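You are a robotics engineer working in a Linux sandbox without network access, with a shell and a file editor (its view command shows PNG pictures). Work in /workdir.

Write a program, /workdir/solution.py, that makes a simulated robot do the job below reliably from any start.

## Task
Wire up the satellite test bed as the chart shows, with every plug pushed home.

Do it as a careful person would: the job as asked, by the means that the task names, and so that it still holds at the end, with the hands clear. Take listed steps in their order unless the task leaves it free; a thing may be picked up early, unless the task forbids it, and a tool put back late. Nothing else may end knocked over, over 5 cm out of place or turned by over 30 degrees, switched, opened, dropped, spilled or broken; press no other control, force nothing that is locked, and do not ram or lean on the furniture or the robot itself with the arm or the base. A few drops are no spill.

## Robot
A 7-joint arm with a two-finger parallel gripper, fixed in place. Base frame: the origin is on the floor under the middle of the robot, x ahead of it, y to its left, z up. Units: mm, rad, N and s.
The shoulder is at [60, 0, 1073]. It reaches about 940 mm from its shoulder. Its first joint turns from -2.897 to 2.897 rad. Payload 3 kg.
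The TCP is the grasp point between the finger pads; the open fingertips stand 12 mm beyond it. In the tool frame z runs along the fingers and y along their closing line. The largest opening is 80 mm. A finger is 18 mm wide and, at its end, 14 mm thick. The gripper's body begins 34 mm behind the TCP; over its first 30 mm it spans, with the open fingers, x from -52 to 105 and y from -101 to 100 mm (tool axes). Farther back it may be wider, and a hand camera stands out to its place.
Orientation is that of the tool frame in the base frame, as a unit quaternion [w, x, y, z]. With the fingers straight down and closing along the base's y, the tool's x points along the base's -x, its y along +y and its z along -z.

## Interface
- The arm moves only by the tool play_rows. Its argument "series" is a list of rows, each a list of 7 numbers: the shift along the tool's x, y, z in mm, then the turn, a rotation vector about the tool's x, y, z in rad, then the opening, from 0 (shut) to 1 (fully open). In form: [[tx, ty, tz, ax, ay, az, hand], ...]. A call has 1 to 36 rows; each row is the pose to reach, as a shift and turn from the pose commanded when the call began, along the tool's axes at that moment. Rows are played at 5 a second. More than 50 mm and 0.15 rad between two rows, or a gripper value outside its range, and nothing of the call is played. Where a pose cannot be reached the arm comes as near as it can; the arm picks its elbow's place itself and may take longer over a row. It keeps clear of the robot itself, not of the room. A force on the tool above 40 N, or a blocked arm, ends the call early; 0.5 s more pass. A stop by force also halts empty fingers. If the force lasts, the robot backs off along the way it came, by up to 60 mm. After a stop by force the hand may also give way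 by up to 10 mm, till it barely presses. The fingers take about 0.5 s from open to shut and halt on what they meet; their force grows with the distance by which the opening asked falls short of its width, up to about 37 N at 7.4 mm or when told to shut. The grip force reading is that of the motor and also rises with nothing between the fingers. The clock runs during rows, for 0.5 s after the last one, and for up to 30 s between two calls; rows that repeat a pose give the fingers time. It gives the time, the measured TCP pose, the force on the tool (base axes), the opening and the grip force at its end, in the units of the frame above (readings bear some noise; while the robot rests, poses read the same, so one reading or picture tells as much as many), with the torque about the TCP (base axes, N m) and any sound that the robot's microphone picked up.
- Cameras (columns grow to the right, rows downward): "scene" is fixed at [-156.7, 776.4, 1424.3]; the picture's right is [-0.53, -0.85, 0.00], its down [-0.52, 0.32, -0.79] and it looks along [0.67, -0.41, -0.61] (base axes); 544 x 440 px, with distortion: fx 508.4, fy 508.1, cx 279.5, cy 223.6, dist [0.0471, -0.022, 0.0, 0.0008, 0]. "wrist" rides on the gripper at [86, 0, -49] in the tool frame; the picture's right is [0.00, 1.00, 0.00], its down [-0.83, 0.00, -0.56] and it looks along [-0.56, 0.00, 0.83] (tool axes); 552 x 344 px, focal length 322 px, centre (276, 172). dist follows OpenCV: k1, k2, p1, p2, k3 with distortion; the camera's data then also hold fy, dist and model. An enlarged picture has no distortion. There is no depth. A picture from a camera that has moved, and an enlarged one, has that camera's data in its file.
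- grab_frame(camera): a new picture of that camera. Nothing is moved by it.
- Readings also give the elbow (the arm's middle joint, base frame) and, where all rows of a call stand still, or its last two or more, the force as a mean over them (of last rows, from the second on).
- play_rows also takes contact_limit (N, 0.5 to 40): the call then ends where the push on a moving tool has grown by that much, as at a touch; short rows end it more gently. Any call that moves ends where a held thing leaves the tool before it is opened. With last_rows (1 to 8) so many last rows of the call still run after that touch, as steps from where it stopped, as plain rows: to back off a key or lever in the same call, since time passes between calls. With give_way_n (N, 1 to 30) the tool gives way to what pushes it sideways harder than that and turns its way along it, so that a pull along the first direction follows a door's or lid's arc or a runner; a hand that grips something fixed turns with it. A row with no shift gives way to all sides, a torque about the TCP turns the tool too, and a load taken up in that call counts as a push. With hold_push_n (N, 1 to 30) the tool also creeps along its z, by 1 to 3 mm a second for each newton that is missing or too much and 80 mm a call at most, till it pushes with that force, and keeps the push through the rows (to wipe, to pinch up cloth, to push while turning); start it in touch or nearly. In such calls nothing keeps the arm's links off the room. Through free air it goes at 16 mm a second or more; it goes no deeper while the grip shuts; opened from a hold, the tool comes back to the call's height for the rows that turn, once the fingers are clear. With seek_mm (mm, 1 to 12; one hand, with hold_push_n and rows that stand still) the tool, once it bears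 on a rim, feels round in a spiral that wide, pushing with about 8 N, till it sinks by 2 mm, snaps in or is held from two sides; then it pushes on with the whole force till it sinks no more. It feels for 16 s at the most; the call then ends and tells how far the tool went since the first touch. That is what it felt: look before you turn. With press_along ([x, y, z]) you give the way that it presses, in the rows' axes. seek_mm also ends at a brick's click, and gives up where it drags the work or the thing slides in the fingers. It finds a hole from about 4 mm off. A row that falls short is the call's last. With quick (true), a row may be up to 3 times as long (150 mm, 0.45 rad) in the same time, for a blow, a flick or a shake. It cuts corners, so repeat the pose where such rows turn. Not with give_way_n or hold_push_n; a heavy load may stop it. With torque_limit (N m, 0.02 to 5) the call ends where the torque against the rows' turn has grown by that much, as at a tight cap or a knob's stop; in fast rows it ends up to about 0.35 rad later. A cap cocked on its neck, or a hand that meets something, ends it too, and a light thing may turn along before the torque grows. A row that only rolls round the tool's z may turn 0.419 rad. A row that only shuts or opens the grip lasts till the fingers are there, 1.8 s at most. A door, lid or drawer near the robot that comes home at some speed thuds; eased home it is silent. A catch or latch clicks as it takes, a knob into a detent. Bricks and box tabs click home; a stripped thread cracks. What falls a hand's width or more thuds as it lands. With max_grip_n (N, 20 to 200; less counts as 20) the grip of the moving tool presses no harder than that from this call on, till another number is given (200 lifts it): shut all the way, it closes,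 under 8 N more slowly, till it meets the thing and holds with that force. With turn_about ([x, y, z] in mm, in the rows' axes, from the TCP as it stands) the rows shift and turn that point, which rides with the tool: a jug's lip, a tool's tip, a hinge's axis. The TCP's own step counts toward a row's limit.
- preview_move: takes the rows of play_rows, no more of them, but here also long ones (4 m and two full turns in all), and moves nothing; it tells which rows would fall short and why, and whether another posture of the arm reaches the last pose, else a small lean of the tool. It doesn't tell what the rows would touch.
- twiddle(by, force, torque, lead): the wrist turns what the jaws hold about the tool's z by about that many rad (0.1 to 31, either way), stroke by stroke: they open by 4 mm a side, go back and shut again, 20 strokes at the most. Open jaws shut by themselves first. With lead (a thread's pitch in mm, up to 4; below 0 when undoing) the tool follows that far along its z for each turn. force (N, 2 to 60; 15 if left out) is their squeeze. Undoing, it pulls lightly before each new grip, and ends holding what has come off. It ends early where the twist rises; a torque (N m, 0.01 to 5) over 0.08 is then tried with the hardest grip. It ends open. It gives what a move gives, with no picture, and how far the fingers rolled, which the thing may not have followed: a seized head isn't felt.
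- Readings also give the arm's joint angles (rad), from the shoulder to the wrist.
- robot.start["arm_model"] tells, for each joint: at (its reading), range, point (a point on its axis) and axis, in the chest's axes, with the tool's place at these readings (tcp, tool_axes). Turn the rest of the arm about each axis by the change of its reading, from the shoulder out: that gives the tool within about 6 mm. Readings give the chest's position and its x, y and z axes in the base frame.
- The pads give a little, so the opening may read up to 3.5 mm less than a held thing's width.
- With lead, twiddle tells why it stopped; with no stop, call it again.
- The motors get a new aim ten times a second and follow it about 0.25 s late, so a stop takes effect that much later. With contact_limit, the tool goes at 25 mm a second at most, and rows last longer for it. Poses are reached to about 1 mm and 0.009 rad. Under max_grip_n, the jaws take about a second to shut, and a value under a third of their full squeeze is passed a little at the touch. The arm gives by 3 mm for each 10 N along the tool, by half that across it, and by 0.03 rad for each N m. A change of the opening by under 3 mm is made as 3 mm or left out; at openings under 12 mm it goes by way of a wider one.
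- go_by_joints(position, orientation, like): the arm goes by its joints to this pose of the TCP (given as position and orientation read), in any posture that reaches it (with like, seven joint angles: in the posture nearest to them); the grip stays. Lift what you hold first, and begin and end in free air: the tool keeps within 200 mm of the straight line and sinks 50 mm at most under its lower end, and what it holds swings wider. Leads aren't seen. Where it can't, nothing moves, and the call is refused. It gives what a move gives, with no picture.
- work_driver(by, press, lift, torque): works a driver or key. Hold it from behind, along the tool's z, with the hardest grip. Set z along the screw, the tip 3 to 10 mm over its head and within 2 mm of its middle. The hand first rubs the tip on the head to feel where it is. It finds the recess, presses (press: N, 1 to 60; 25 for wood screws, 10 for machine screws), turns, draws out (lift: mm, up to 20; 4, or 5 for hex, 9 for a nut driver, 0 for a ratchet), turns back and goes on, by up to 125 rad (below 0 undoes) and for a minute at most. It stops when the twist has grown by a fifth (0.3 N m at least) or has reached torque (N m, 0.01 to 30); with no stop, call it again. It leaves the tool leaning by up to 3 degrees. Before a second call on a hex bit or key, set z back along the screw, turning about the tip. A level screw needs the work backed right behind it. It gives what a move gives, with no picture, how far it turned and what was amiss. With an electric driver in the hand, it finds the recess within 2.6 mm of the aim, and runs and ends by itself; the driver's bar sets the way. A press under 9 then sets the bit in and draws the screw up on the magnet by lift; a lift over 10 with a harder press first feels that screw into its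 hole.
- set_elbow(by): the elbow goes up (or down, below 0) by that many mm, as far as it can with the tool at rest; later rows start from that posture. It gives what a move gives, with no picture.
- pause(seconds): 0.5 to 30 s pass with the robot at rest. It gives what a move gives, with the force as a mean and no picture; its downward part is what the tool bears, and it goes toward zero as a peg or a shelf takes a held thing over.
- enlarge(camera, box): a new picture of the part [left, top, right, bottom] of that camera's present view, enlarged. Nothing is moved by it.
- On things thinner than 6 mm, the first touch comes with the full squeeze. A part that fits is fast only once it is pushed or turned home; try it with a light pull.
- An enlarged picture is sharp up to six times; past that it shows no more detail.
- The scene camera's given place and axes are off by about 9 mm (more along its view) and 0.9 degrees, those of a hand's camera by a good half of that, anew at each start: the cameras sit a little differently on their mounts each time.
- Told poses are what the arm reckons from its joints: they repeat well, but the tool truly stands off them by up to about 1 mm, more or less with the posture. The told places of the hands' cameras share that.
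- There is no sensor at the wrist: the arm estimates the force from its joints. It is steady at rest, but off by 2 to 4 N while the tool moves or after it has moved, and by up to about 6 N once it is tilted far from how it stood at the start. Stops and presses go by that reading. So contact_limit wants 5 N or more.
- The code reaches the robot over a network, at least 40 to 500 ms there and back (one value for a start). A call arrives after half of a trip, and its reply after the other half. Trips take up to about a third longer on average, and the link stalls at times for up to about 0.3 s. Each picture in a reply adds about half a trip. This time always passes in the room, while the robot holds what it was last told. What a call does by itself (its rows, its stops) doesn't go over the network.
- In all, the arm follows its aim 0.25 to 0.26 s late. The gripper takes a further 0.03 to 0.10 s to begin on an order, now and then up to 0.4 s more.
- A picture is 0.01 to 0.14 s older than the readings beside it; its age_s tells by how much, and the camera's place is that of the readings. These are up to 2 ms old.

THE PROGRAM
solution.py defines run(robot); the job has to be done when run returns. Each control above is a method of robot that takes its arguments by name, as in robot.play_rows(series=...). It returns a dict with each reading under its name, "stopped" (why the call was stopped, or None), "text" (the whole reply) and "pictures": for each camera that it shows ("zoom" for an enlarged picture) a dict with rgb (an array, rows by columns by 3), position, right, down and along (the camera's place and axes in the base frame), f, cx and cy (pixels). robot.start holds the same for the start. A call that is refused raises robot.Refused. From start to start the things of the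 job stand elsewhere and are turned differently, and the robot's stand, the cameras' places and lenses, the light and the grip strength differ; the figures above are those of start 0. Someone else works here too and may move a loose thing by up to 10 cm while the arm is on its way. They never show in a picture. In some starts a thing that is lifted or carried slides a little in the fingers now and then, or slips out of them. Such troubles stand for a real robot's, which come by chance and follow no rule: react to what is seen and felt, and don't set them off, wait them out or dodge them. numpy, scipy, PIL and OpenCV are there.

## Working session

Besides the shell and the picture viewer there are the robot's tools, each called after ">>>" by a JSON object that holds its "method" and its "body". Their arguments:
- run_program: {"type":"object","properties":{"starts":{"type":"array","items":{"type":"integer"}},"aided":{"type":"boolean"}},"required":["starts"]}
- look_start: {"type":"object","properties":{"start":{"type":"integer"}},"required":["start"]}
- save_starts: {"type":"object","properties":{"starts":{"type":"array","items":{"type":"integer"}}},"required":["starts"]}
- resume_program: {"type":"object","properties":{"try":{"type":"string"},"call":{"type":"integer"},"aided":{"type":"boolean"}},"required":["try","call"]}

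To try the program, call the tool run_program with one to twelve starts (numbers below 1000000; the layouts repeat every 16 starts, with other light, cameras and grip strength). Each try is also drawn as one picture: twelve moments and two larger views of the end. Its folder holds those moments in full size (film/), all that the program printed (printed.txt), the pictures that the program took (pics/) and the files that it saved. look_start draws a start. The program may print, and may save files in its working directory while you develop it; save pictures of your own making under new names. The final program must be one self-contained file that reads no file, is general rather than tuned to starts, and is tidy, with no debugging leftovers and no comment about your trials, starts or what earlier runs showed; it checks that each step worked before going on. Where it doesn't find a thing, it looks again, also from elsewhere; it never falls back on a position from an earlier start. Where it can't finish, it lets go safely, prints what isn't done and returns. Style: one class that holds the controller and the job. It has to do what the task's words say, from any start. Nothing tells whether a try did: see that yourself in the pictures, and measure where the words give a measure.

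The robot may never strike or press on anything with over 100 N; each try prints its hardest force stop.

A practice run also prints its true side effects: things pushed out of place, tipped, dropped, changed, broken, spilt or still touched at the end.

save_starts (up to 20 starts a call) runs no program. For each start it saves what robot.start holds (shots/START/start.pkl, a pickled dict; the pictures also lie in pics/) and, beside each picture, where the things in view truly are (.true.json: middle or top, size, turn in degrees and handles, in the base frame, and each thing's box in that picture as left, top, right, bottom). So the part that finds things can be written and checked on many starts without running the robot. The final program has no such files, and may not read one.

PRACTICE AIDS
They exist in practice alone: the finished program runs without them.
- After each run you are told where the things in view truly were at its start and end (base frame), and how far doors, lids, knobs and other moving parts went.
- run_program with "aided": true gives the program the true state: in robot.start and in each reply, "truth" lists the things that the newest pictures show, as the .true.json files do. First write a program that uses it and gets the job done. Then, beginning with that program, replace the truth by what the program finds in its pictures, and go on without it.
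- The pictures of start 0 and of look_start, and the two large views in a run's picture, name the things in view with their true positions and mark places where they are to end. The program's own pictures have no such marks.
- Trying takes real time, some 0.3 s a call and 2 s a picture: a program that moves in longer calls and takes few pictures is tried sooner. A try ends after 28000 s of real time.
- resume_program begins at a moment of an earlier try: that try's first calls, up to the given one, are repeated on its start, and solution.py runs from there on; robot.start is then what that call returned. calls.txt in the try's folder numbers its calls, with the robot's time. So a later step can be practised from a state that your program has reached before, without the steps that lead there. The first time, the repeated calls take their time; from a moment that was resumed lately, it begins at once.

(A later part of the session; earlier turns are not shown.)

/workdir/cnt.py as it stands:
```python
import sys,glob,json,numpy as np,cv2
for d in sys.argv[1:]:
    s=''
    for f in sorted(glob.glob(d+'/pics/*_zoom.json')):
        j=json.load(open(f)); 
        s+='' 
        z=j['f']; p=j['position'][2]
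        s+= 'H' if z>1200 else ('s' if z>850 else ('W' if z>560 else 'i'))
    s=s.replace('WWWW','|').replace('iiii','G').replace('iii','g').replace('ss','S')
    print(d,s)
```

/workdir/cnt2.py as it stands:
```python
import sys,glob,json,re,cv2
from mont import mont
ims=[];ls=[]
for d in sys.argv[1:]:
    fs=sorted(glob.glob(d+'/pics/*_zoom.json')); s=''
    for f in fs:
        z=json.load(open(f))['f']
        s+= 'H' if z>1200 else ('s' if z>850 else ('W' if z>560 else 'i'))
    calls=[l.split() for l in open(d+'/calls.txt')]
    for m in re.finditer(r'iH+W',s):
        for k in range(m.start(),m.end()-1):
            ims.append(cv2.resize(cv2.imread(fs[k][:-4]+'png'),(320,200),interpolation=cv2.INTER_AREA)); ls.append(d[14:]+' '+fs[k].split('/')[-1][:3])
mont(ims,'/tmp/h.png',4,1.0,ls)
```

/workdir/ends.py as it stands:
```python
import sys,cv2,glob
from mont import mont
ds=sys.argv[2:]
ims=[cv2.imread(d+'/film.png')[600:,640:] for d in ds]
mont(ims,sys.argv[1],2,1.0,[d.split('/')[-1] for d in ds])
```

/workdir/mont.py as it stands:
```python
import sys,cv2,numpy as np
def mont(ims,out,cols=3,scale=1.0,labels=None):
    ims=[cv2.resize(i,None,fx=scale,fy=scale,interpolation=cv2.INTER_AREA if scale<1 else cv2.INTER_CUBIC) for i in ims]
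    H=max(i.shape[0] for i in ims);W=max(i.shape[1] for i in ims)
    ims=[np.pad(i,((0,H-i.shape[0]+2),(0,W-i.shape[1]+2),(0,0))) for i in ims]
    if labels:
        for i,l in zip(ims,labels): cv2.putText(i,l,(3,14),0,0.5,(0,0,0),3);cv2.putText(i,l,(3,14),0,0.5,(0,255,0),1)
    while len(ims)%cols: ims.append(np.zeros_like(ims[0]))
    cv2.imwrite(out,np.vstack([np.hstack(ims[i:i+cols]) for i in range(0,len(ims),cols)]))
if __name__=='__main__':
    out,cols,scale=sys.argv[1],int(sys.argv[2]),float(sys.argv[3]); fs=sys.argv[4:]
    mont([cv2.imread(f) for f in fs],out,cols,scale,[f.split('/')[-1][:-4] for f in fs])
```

View /tmp/h.png

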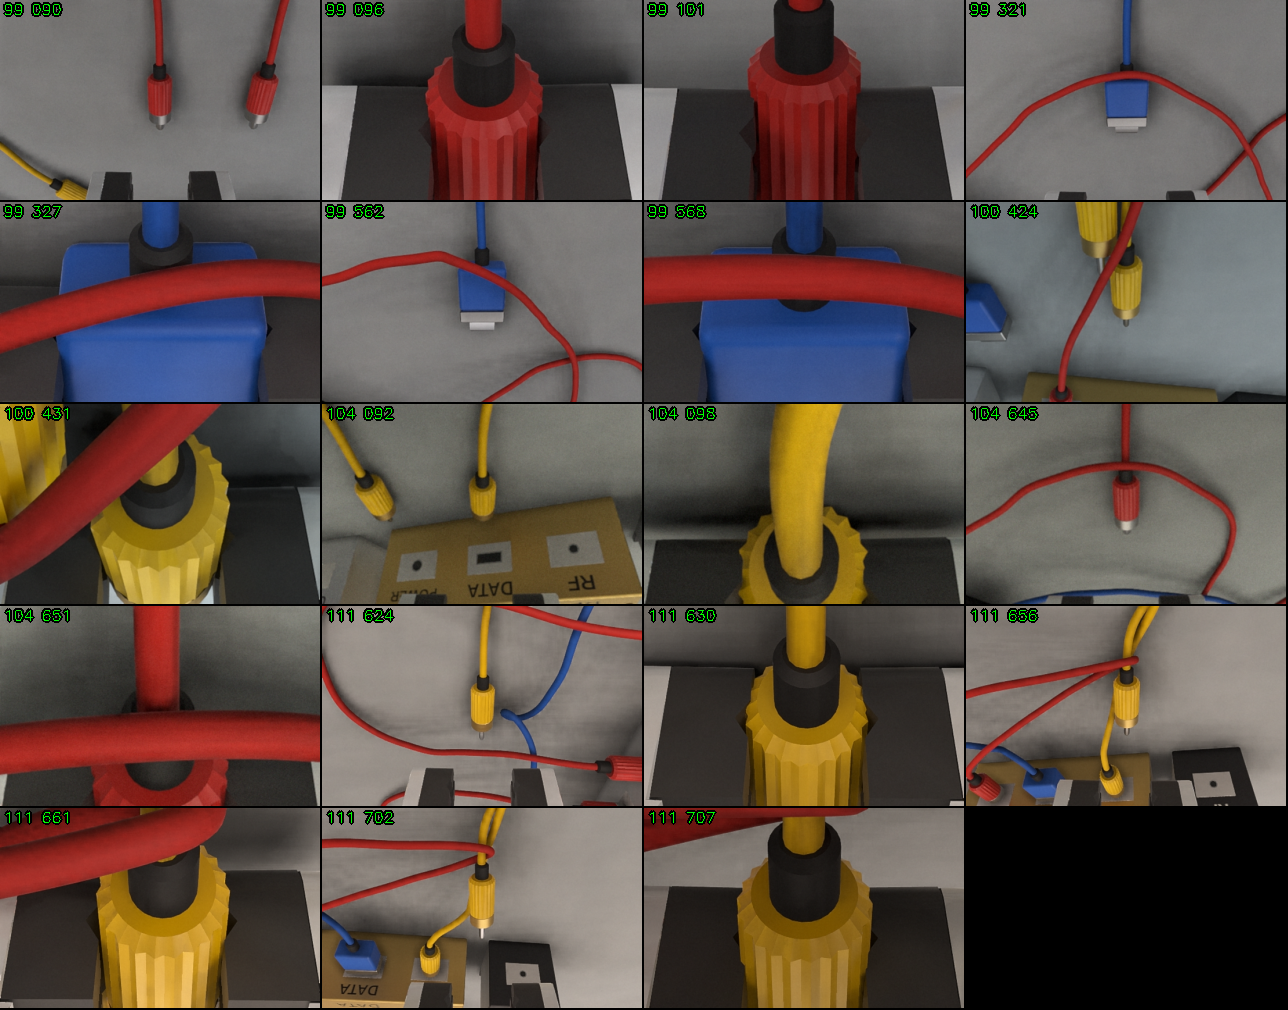

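>>> {"method": "run_program", "body": {"starts": [112,98,101,110]}}

```text
start 112: the program ran to its end; ended at 914 s after 546 calls; force stops 0; side effects: none; picture: runs/027_start112/film.png
truly, at the start (base frame, mm): yellow coax lead middle [314.0, 332.0, 743.0]; yellow coax plug middle [362.0, 446.0, 747.0], turned -37.0 degrees; yellow coax plug middle [410.0, 411.0, 747.0], turned -37.0 degrees; red power lead middle [244.0, 430.0, 743.0]; red power plug middle [241.0, 551.0, 747.0], turned -13.0 degrees; red power plug middle [299.0, 538.0, 747.0], turned -13.0 degrees; red power lead middle [596.0, 190.0, 744.0]; red power plug middle [609.0, 305.0, 747.0], turned -19.0 degrees; red power plug middle [666.0, 285.0, 747.0], turned -19.0 degrees; red power lead middle [534.0, 129.0, 743.0]; red power plug middle [630.0, 203.0, 747.0], turned -67.0 degrees; red power plug middle [653.0, 148.0, 747.0], turned -67.0 degrees; blue data lead middle [457.0, 288.0, 743.0]; blue data plug middle [486.0, 405.0, 747.0], turned -28.0 degrees; blue data plug middle [539.0, 377.0, 747.0], turned -28.0 degrees; blue data lead middle [737.0, 34.0, 743.0]
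truly, at the end (base frame, mm): yellow coax lead middle [309.0, 518.0, 754.0]; yellow coax plug middle [363.0, 631.0, 770.0], turned -45.0 degrees; yellow coax plug middle [416.0, 578.0, 770.0], turned -45.0 degrees; red power lead middle [435.0, 392.0, 754.0]; red power plug middle [485.0, 506.0, 770.0], turned -45.0 degrees; red power plug middle [545.0, 446.0, 770.0], turned -45.0 degrees; red power lead middle [583.0, 257.0, 754.0]; red power plug middle [580.0, 410.0, 770.0], turned -44.0 degrees; red power plug middle [711.0, 280.0, 770.0], turned -45.0 degrees; red power lead middle [630.0, 241.0, 758.0]; red power plug middle [616.0, 375.0, 770.0], turned -45.0 degrees; red power plug middle [803.0, 188.0, 770.0], turned -45.0 degrees; blue data lead middle [508.0, 365.0, 757.0]; blue data plug middle [449.0, 541.0, 770.0], turned -45.0 degrees; blue data plug middle [676.0, 315.0, 770.0], turned -46.0 degrees; blue data lead middle [709.0, 118.0, 754.0]
The test bed is wired as the chart shows, with every plug home.

start 98: the program ran to its end; ended at 963 s after 583 calls; force stops 0; side effects: none; picture: runs/027_start98/film.png
truly, at the start (base frame, mm): yellow coax lead middle [208.0, 453.0, 743.0]; yellow coax plug middle [295.0, 540.0, 747.0], turned -59.0 degrees; yellow coax plug middle [326.0, 489.0, 747.0], turned -59.0 degrees; red power lead middle [61.0, 480.0, 742.0]; red power plug middle [151.0, 561.0, 747.0], turned -63.0 degrees; red power plug middle [178.0, 508.0, 747.0], turned -63.0 degrees; red power lead middle [355.0, 222.0, 745.0]; red power plug middle [423.0, 324.0, 747.0], turned -45.0 degrees; red power plug middle [467.0, 271.0, 747.0], turned -58.0 degrees; red power lead middle [420.0, 249.0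, 743.0]; red power plug middle [510.0, 327.0, 747.0], turned -67.0 degrees; red power plug middle [542.0, 273.0, 747.0], turned -67.0 degrees; blue data lead middle [313.0, 312.0, 745.0]; blue data plug middle [342.0, 431.0, 747.0], turned -29.0 degrees; blue data plug middle [392.0, 401.0, 747.0], turned -30.0 degrees; blue data lead middle [496.0, 69.0, 743.0]
truly, at the end (base frame, mm): yellow coax lead middle [279.0, 541.0, 760.0]; yellow coax plug middle [257.0, 667.0, 770.0], turned -44.0 degrees; yellow coax plug middle [310.0, 614.0, 770.0], turned -44.0 degrees; red power lead middle [320.0, 453.0, 757.0]; red power plug middle [379.0, 542.0, 770.0], turned -45.0 degrees; red power plug middle [439.0, 481.0, 770.0], turned -45.0 degrees; red power lead middle [458.0, 304.0, 752.0]; red power plug middle [474.0, 446.0, 770.0], turned -45.0 degrees; red power plug middle [605.0, 316.0, 770.0], turned -46.0 degrees; red power lead middle [533.0, 245.0, 754.0]; red power plug middle [510.0, 410.0, 770.0], turned -44.0 degrees; red power plug middle [697.0, 223.0, 770.0], turned -45.0 degrees; blue data lead middle [397.0, 409.0, 756.0]; blue data plug middle [343.0, 577.0, 770.0], turned -45.0 degrees; blue data plug middle [570.0, 350.0, 770.0], turned -45.0 degrees; blue data lead middle [600.0, 158.0, 752.0]
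The test bed is wired as the chart shows, with every plug home.

start 101: the program ran to its end; ended at 1154 s after 661 calls; force stops 0; side effects: none; picture: runs/027_start101/film.png
truly, at the start (base frame, mm): yellow coax lead middle [210.0, 598.0, 743.0]; yellow coax plug middle [314.0, 664.0, 747.0], turned -71.0 degrees; yellow coax plug middle [333.0, 607.0, 747.0], turned -71.0 degrees; red power lead middle [103.0, 723.0, 743.0]; red power plug middle [192.0, 805.0, 747.0], turned -62.0 degrees; red power plug middle [220.0, 752.0, 747.0], turned -62.0 degrees; red power lead middle [436.0, 436.0, 743.0]; red power plug middle [521.0, 522.0, 747.0], turned -59.0 degrees; red power plug middle [552.0, 471.0, 747.0], turned -59.0 degrees; red power lead middle [516.0, 354.0, 743.0]; red power plug middle [588.0, 450.0, 747.0], turned -51.0 degrees; red power plug middle [626.0, 404.0, 747.0], turned -51.0 degrees; blue data lead middle [338.0, 508.0, 743.0]; blue data plug middle [423.0, 595.0, 747.0], turned -59.0 degrees; blue data plug middle [454.0, 543.0, 747.0], turned -59.0 degrees; blue data lead middle [571.0, 141.0, 743.0]
truly, at the end (base frame, mm): yellow coax lead middle [208.0, 691.0, 751.0]; yellow coax plug middle [257.0, 808.0, 770.0], turned -44.0 degrees; yellow coax plug middle [310.0, 755.0, 770.0], turned -45.0 degrees; red power lead middle [325.0, 572.0, 753.0]; red power plug middle [379.0, 683.0, 770.0], turned -45.0 degrees; red power plug middle [439.0, 623.0, 770.0], turned -45.0 degrees; red power lead middle [525.0, 399.0, 755.0]; red power plug middle [510.0, 552.0, 770.0], turned -45.0 degrees; red power plug middle [697.0, 365.0, 770.0], turned -46.0 degrees; red power lead middle [485.0, 429.0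, 754.0]; red power plug middle [474.0, 587.0, 770.0], turned -44.0 degrees; red power plug middle [605.0, 457.0, 770.0], turned -45.0 degrees; blue data lead middle [397.0, 547.0, 754.0]; blue data plug middle [343.0, 718.0, 770.0], turned -45.0 degrees; blue data plug middle [569.0, 492.0, 770.0], turned -46.0 degrees; blue data lead middle [603.0, 296.0, 754.0]
The test bed is wired as the chart shows, with every plug home.

start 110: the program ran to its end; ended at 994 s after 569 calls; force stops 0; side effects: none; picture: runs/027_start110/film.png
truly, at the start (base frame, mm): yellow coax lead middle [222.0, 434.0, 744.0]; yellow coax plug middle [253.0, 556.0, 747.0], turned -26.0 degrees; yellow coax plug middle [306.0, 522.0, 747.0], turned -29.0 degrees; red power lead middle [159.0, 605.0, 743.0]; red power plug middle [187.0, 723.0, 747.0], turned -28.0 degrees; red power plug middle [240.0, 695.0, 747.0], turned -28.0 degrees; red power lead middle [434.0, 298.0, 743.0]; red power plug middle [462.0, 416.0, 747.0], turned -27.0 degrees; red power plug middle [515.0, 388.0, 747.0], turned -27.0 degrees; red power lead middle [555.0, 190.0, 745.0]; red power plug middle [572.0, 311.0, 747.0], turned -22.0 degrees; red power plug middle [627.0, 285.0, 747.0], turned -23.0 degrees; blue data lead middle [275.0, 419.0, 743.0]; blue data plug middle [382.0, 487.0, 747.0], turned -71.0 degrees; blue data plug middle [389.0, 424.0, 747.0], turned -64.0 degrees; blue data lead middle [641.0, 128.0, 744.0]
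truly, at the end (base frame, mm): yellow coax lead middle [202.0, 624.0, 754.0]; red power lead middle [329.0, 497.0, 754.0]; red power plug middle [379.0, 612.0, 770.0], turned -45.0 degrees; red power plug middle [439.0, 552.0, 770.0], turned -45.0 degrees; red power lead middle [531.0, 317.0, 758.0]; red power plug middle [510.0, 481.0, 770.0], turned -45.0 degrees; red power plug middle [697.0, 294.0, 770.0], turned -45.0 degrees; red power lead middle [474.0, 363.0, 754.0]; red power plug middle [474.0, 517.0, 770.0], turned -44.0 degrees; red power plug middle [605.0, 386.0, 770.0], turned -45.0 degrees; blue data lead middle [398.0, 475.0, 757.0]; blue data plug middle [343.0, 647.0, 770.0], turned -45.0 degrees; blue data plug middle [569.0, 421.0, 770.0], turned -45.0 degrees; blue data lead middle [588.0, 255.0, 755.0]; blue data plug middle [640.0, 350.0, 770.0], turned -45.0 degrees; blue data plug middle [732.0, 258.0, 770.0], turned -45.0 degrees
The test bed is wired as the chart shows, with every plug home.
```

```bash
cd /workdir && python ends.py /tmp/e.png runs/027_start*; python cnt.py runs/027_*; python mont.py /tmp/y.png 4 0.55 $(ls runs/027_start110/pics/*_zoom.png | tail -24 | head -4) $(ls runs/027_start112/pics/*_zoom.png | tail -24 | head -4); python cnt2.py runs/027_*; cmp solution.py runs/027_start110/solution.py && echo same
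```

```text
runs/027_start101 |||GHHS|GHHHHHHS|GHHS|GHHS|GHHS|GHHS|G|GHHS|G|G|GHHS|GHHS|GHHS|GHHS|GHHS|SSSSSSSSSSSS
runs/027_start110 |||GHHS|GHHS|GHHS|GHHS|GHHS|G|GHHS|GHHS|GHHS|GHHS|GHHS|GHHS|G|GHHS|SSSSSSSSSSSS
runs/027_start112 |||GHHS|GHHS|GHHS|GHHS|GHHS|G|GHHS|GHHS|GHHS|GHHS|GHHS|GHHS|GHHS|SSSSSSSSSSSS
runs/027_start98 |||GHHS|GHHS|GHHS|GHHS|GHHS|GH|GHHS|GHHS|GHHS|GHHS|GHHS|G|GHHS|GHHS|SSSSSSSSSSSS
same
```

View /tmp/y.png

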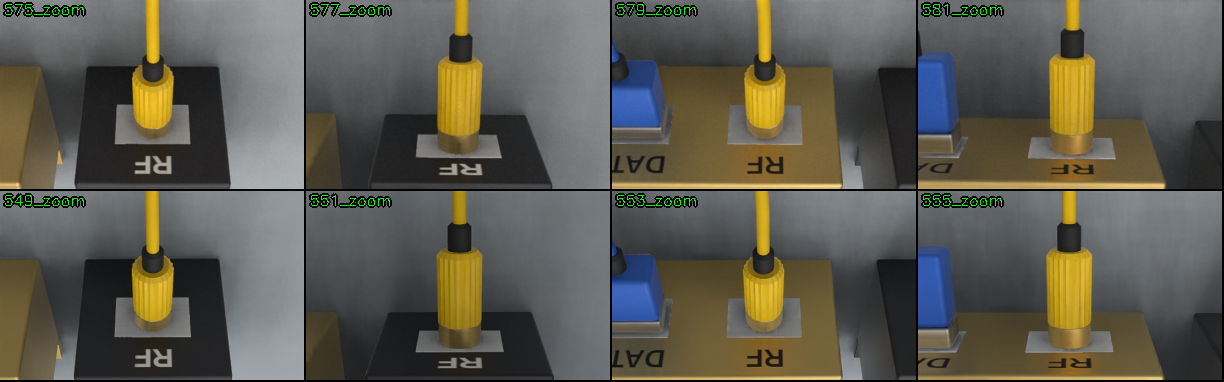

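View /tmp/e.png

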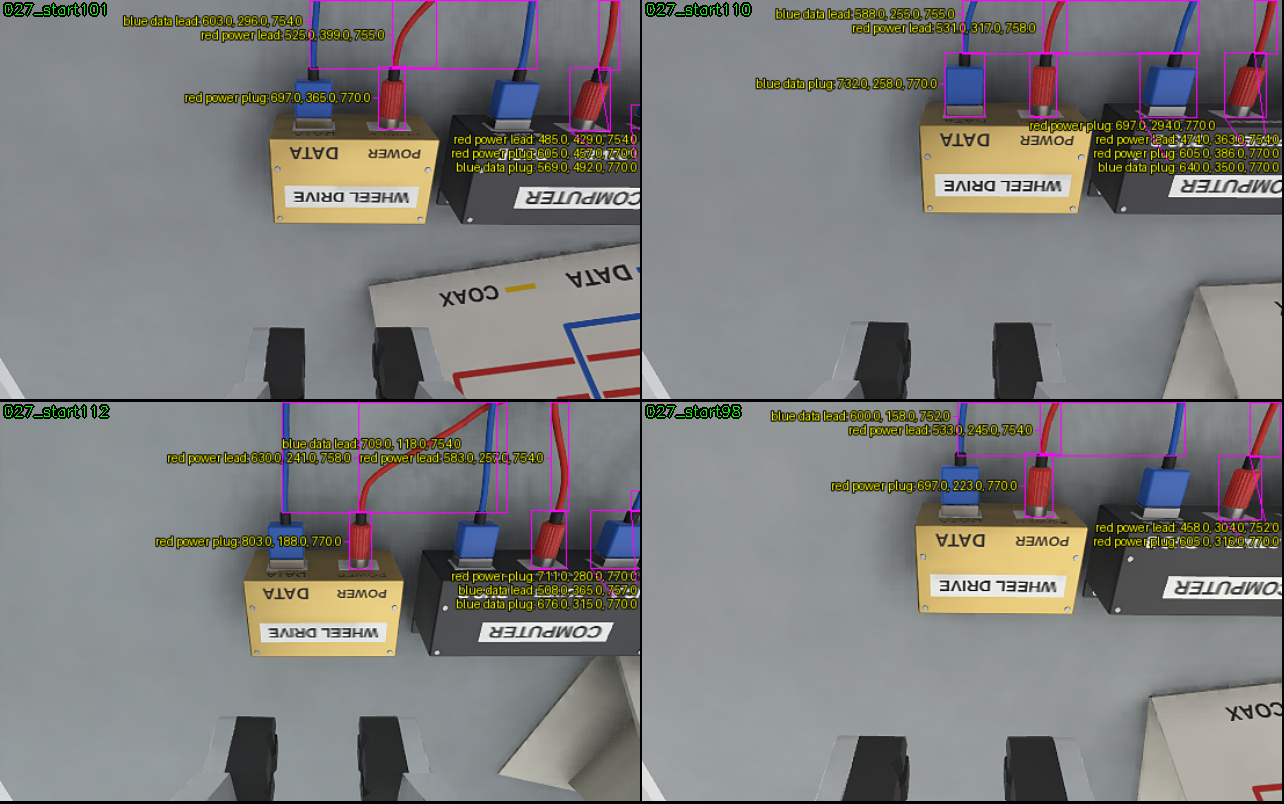

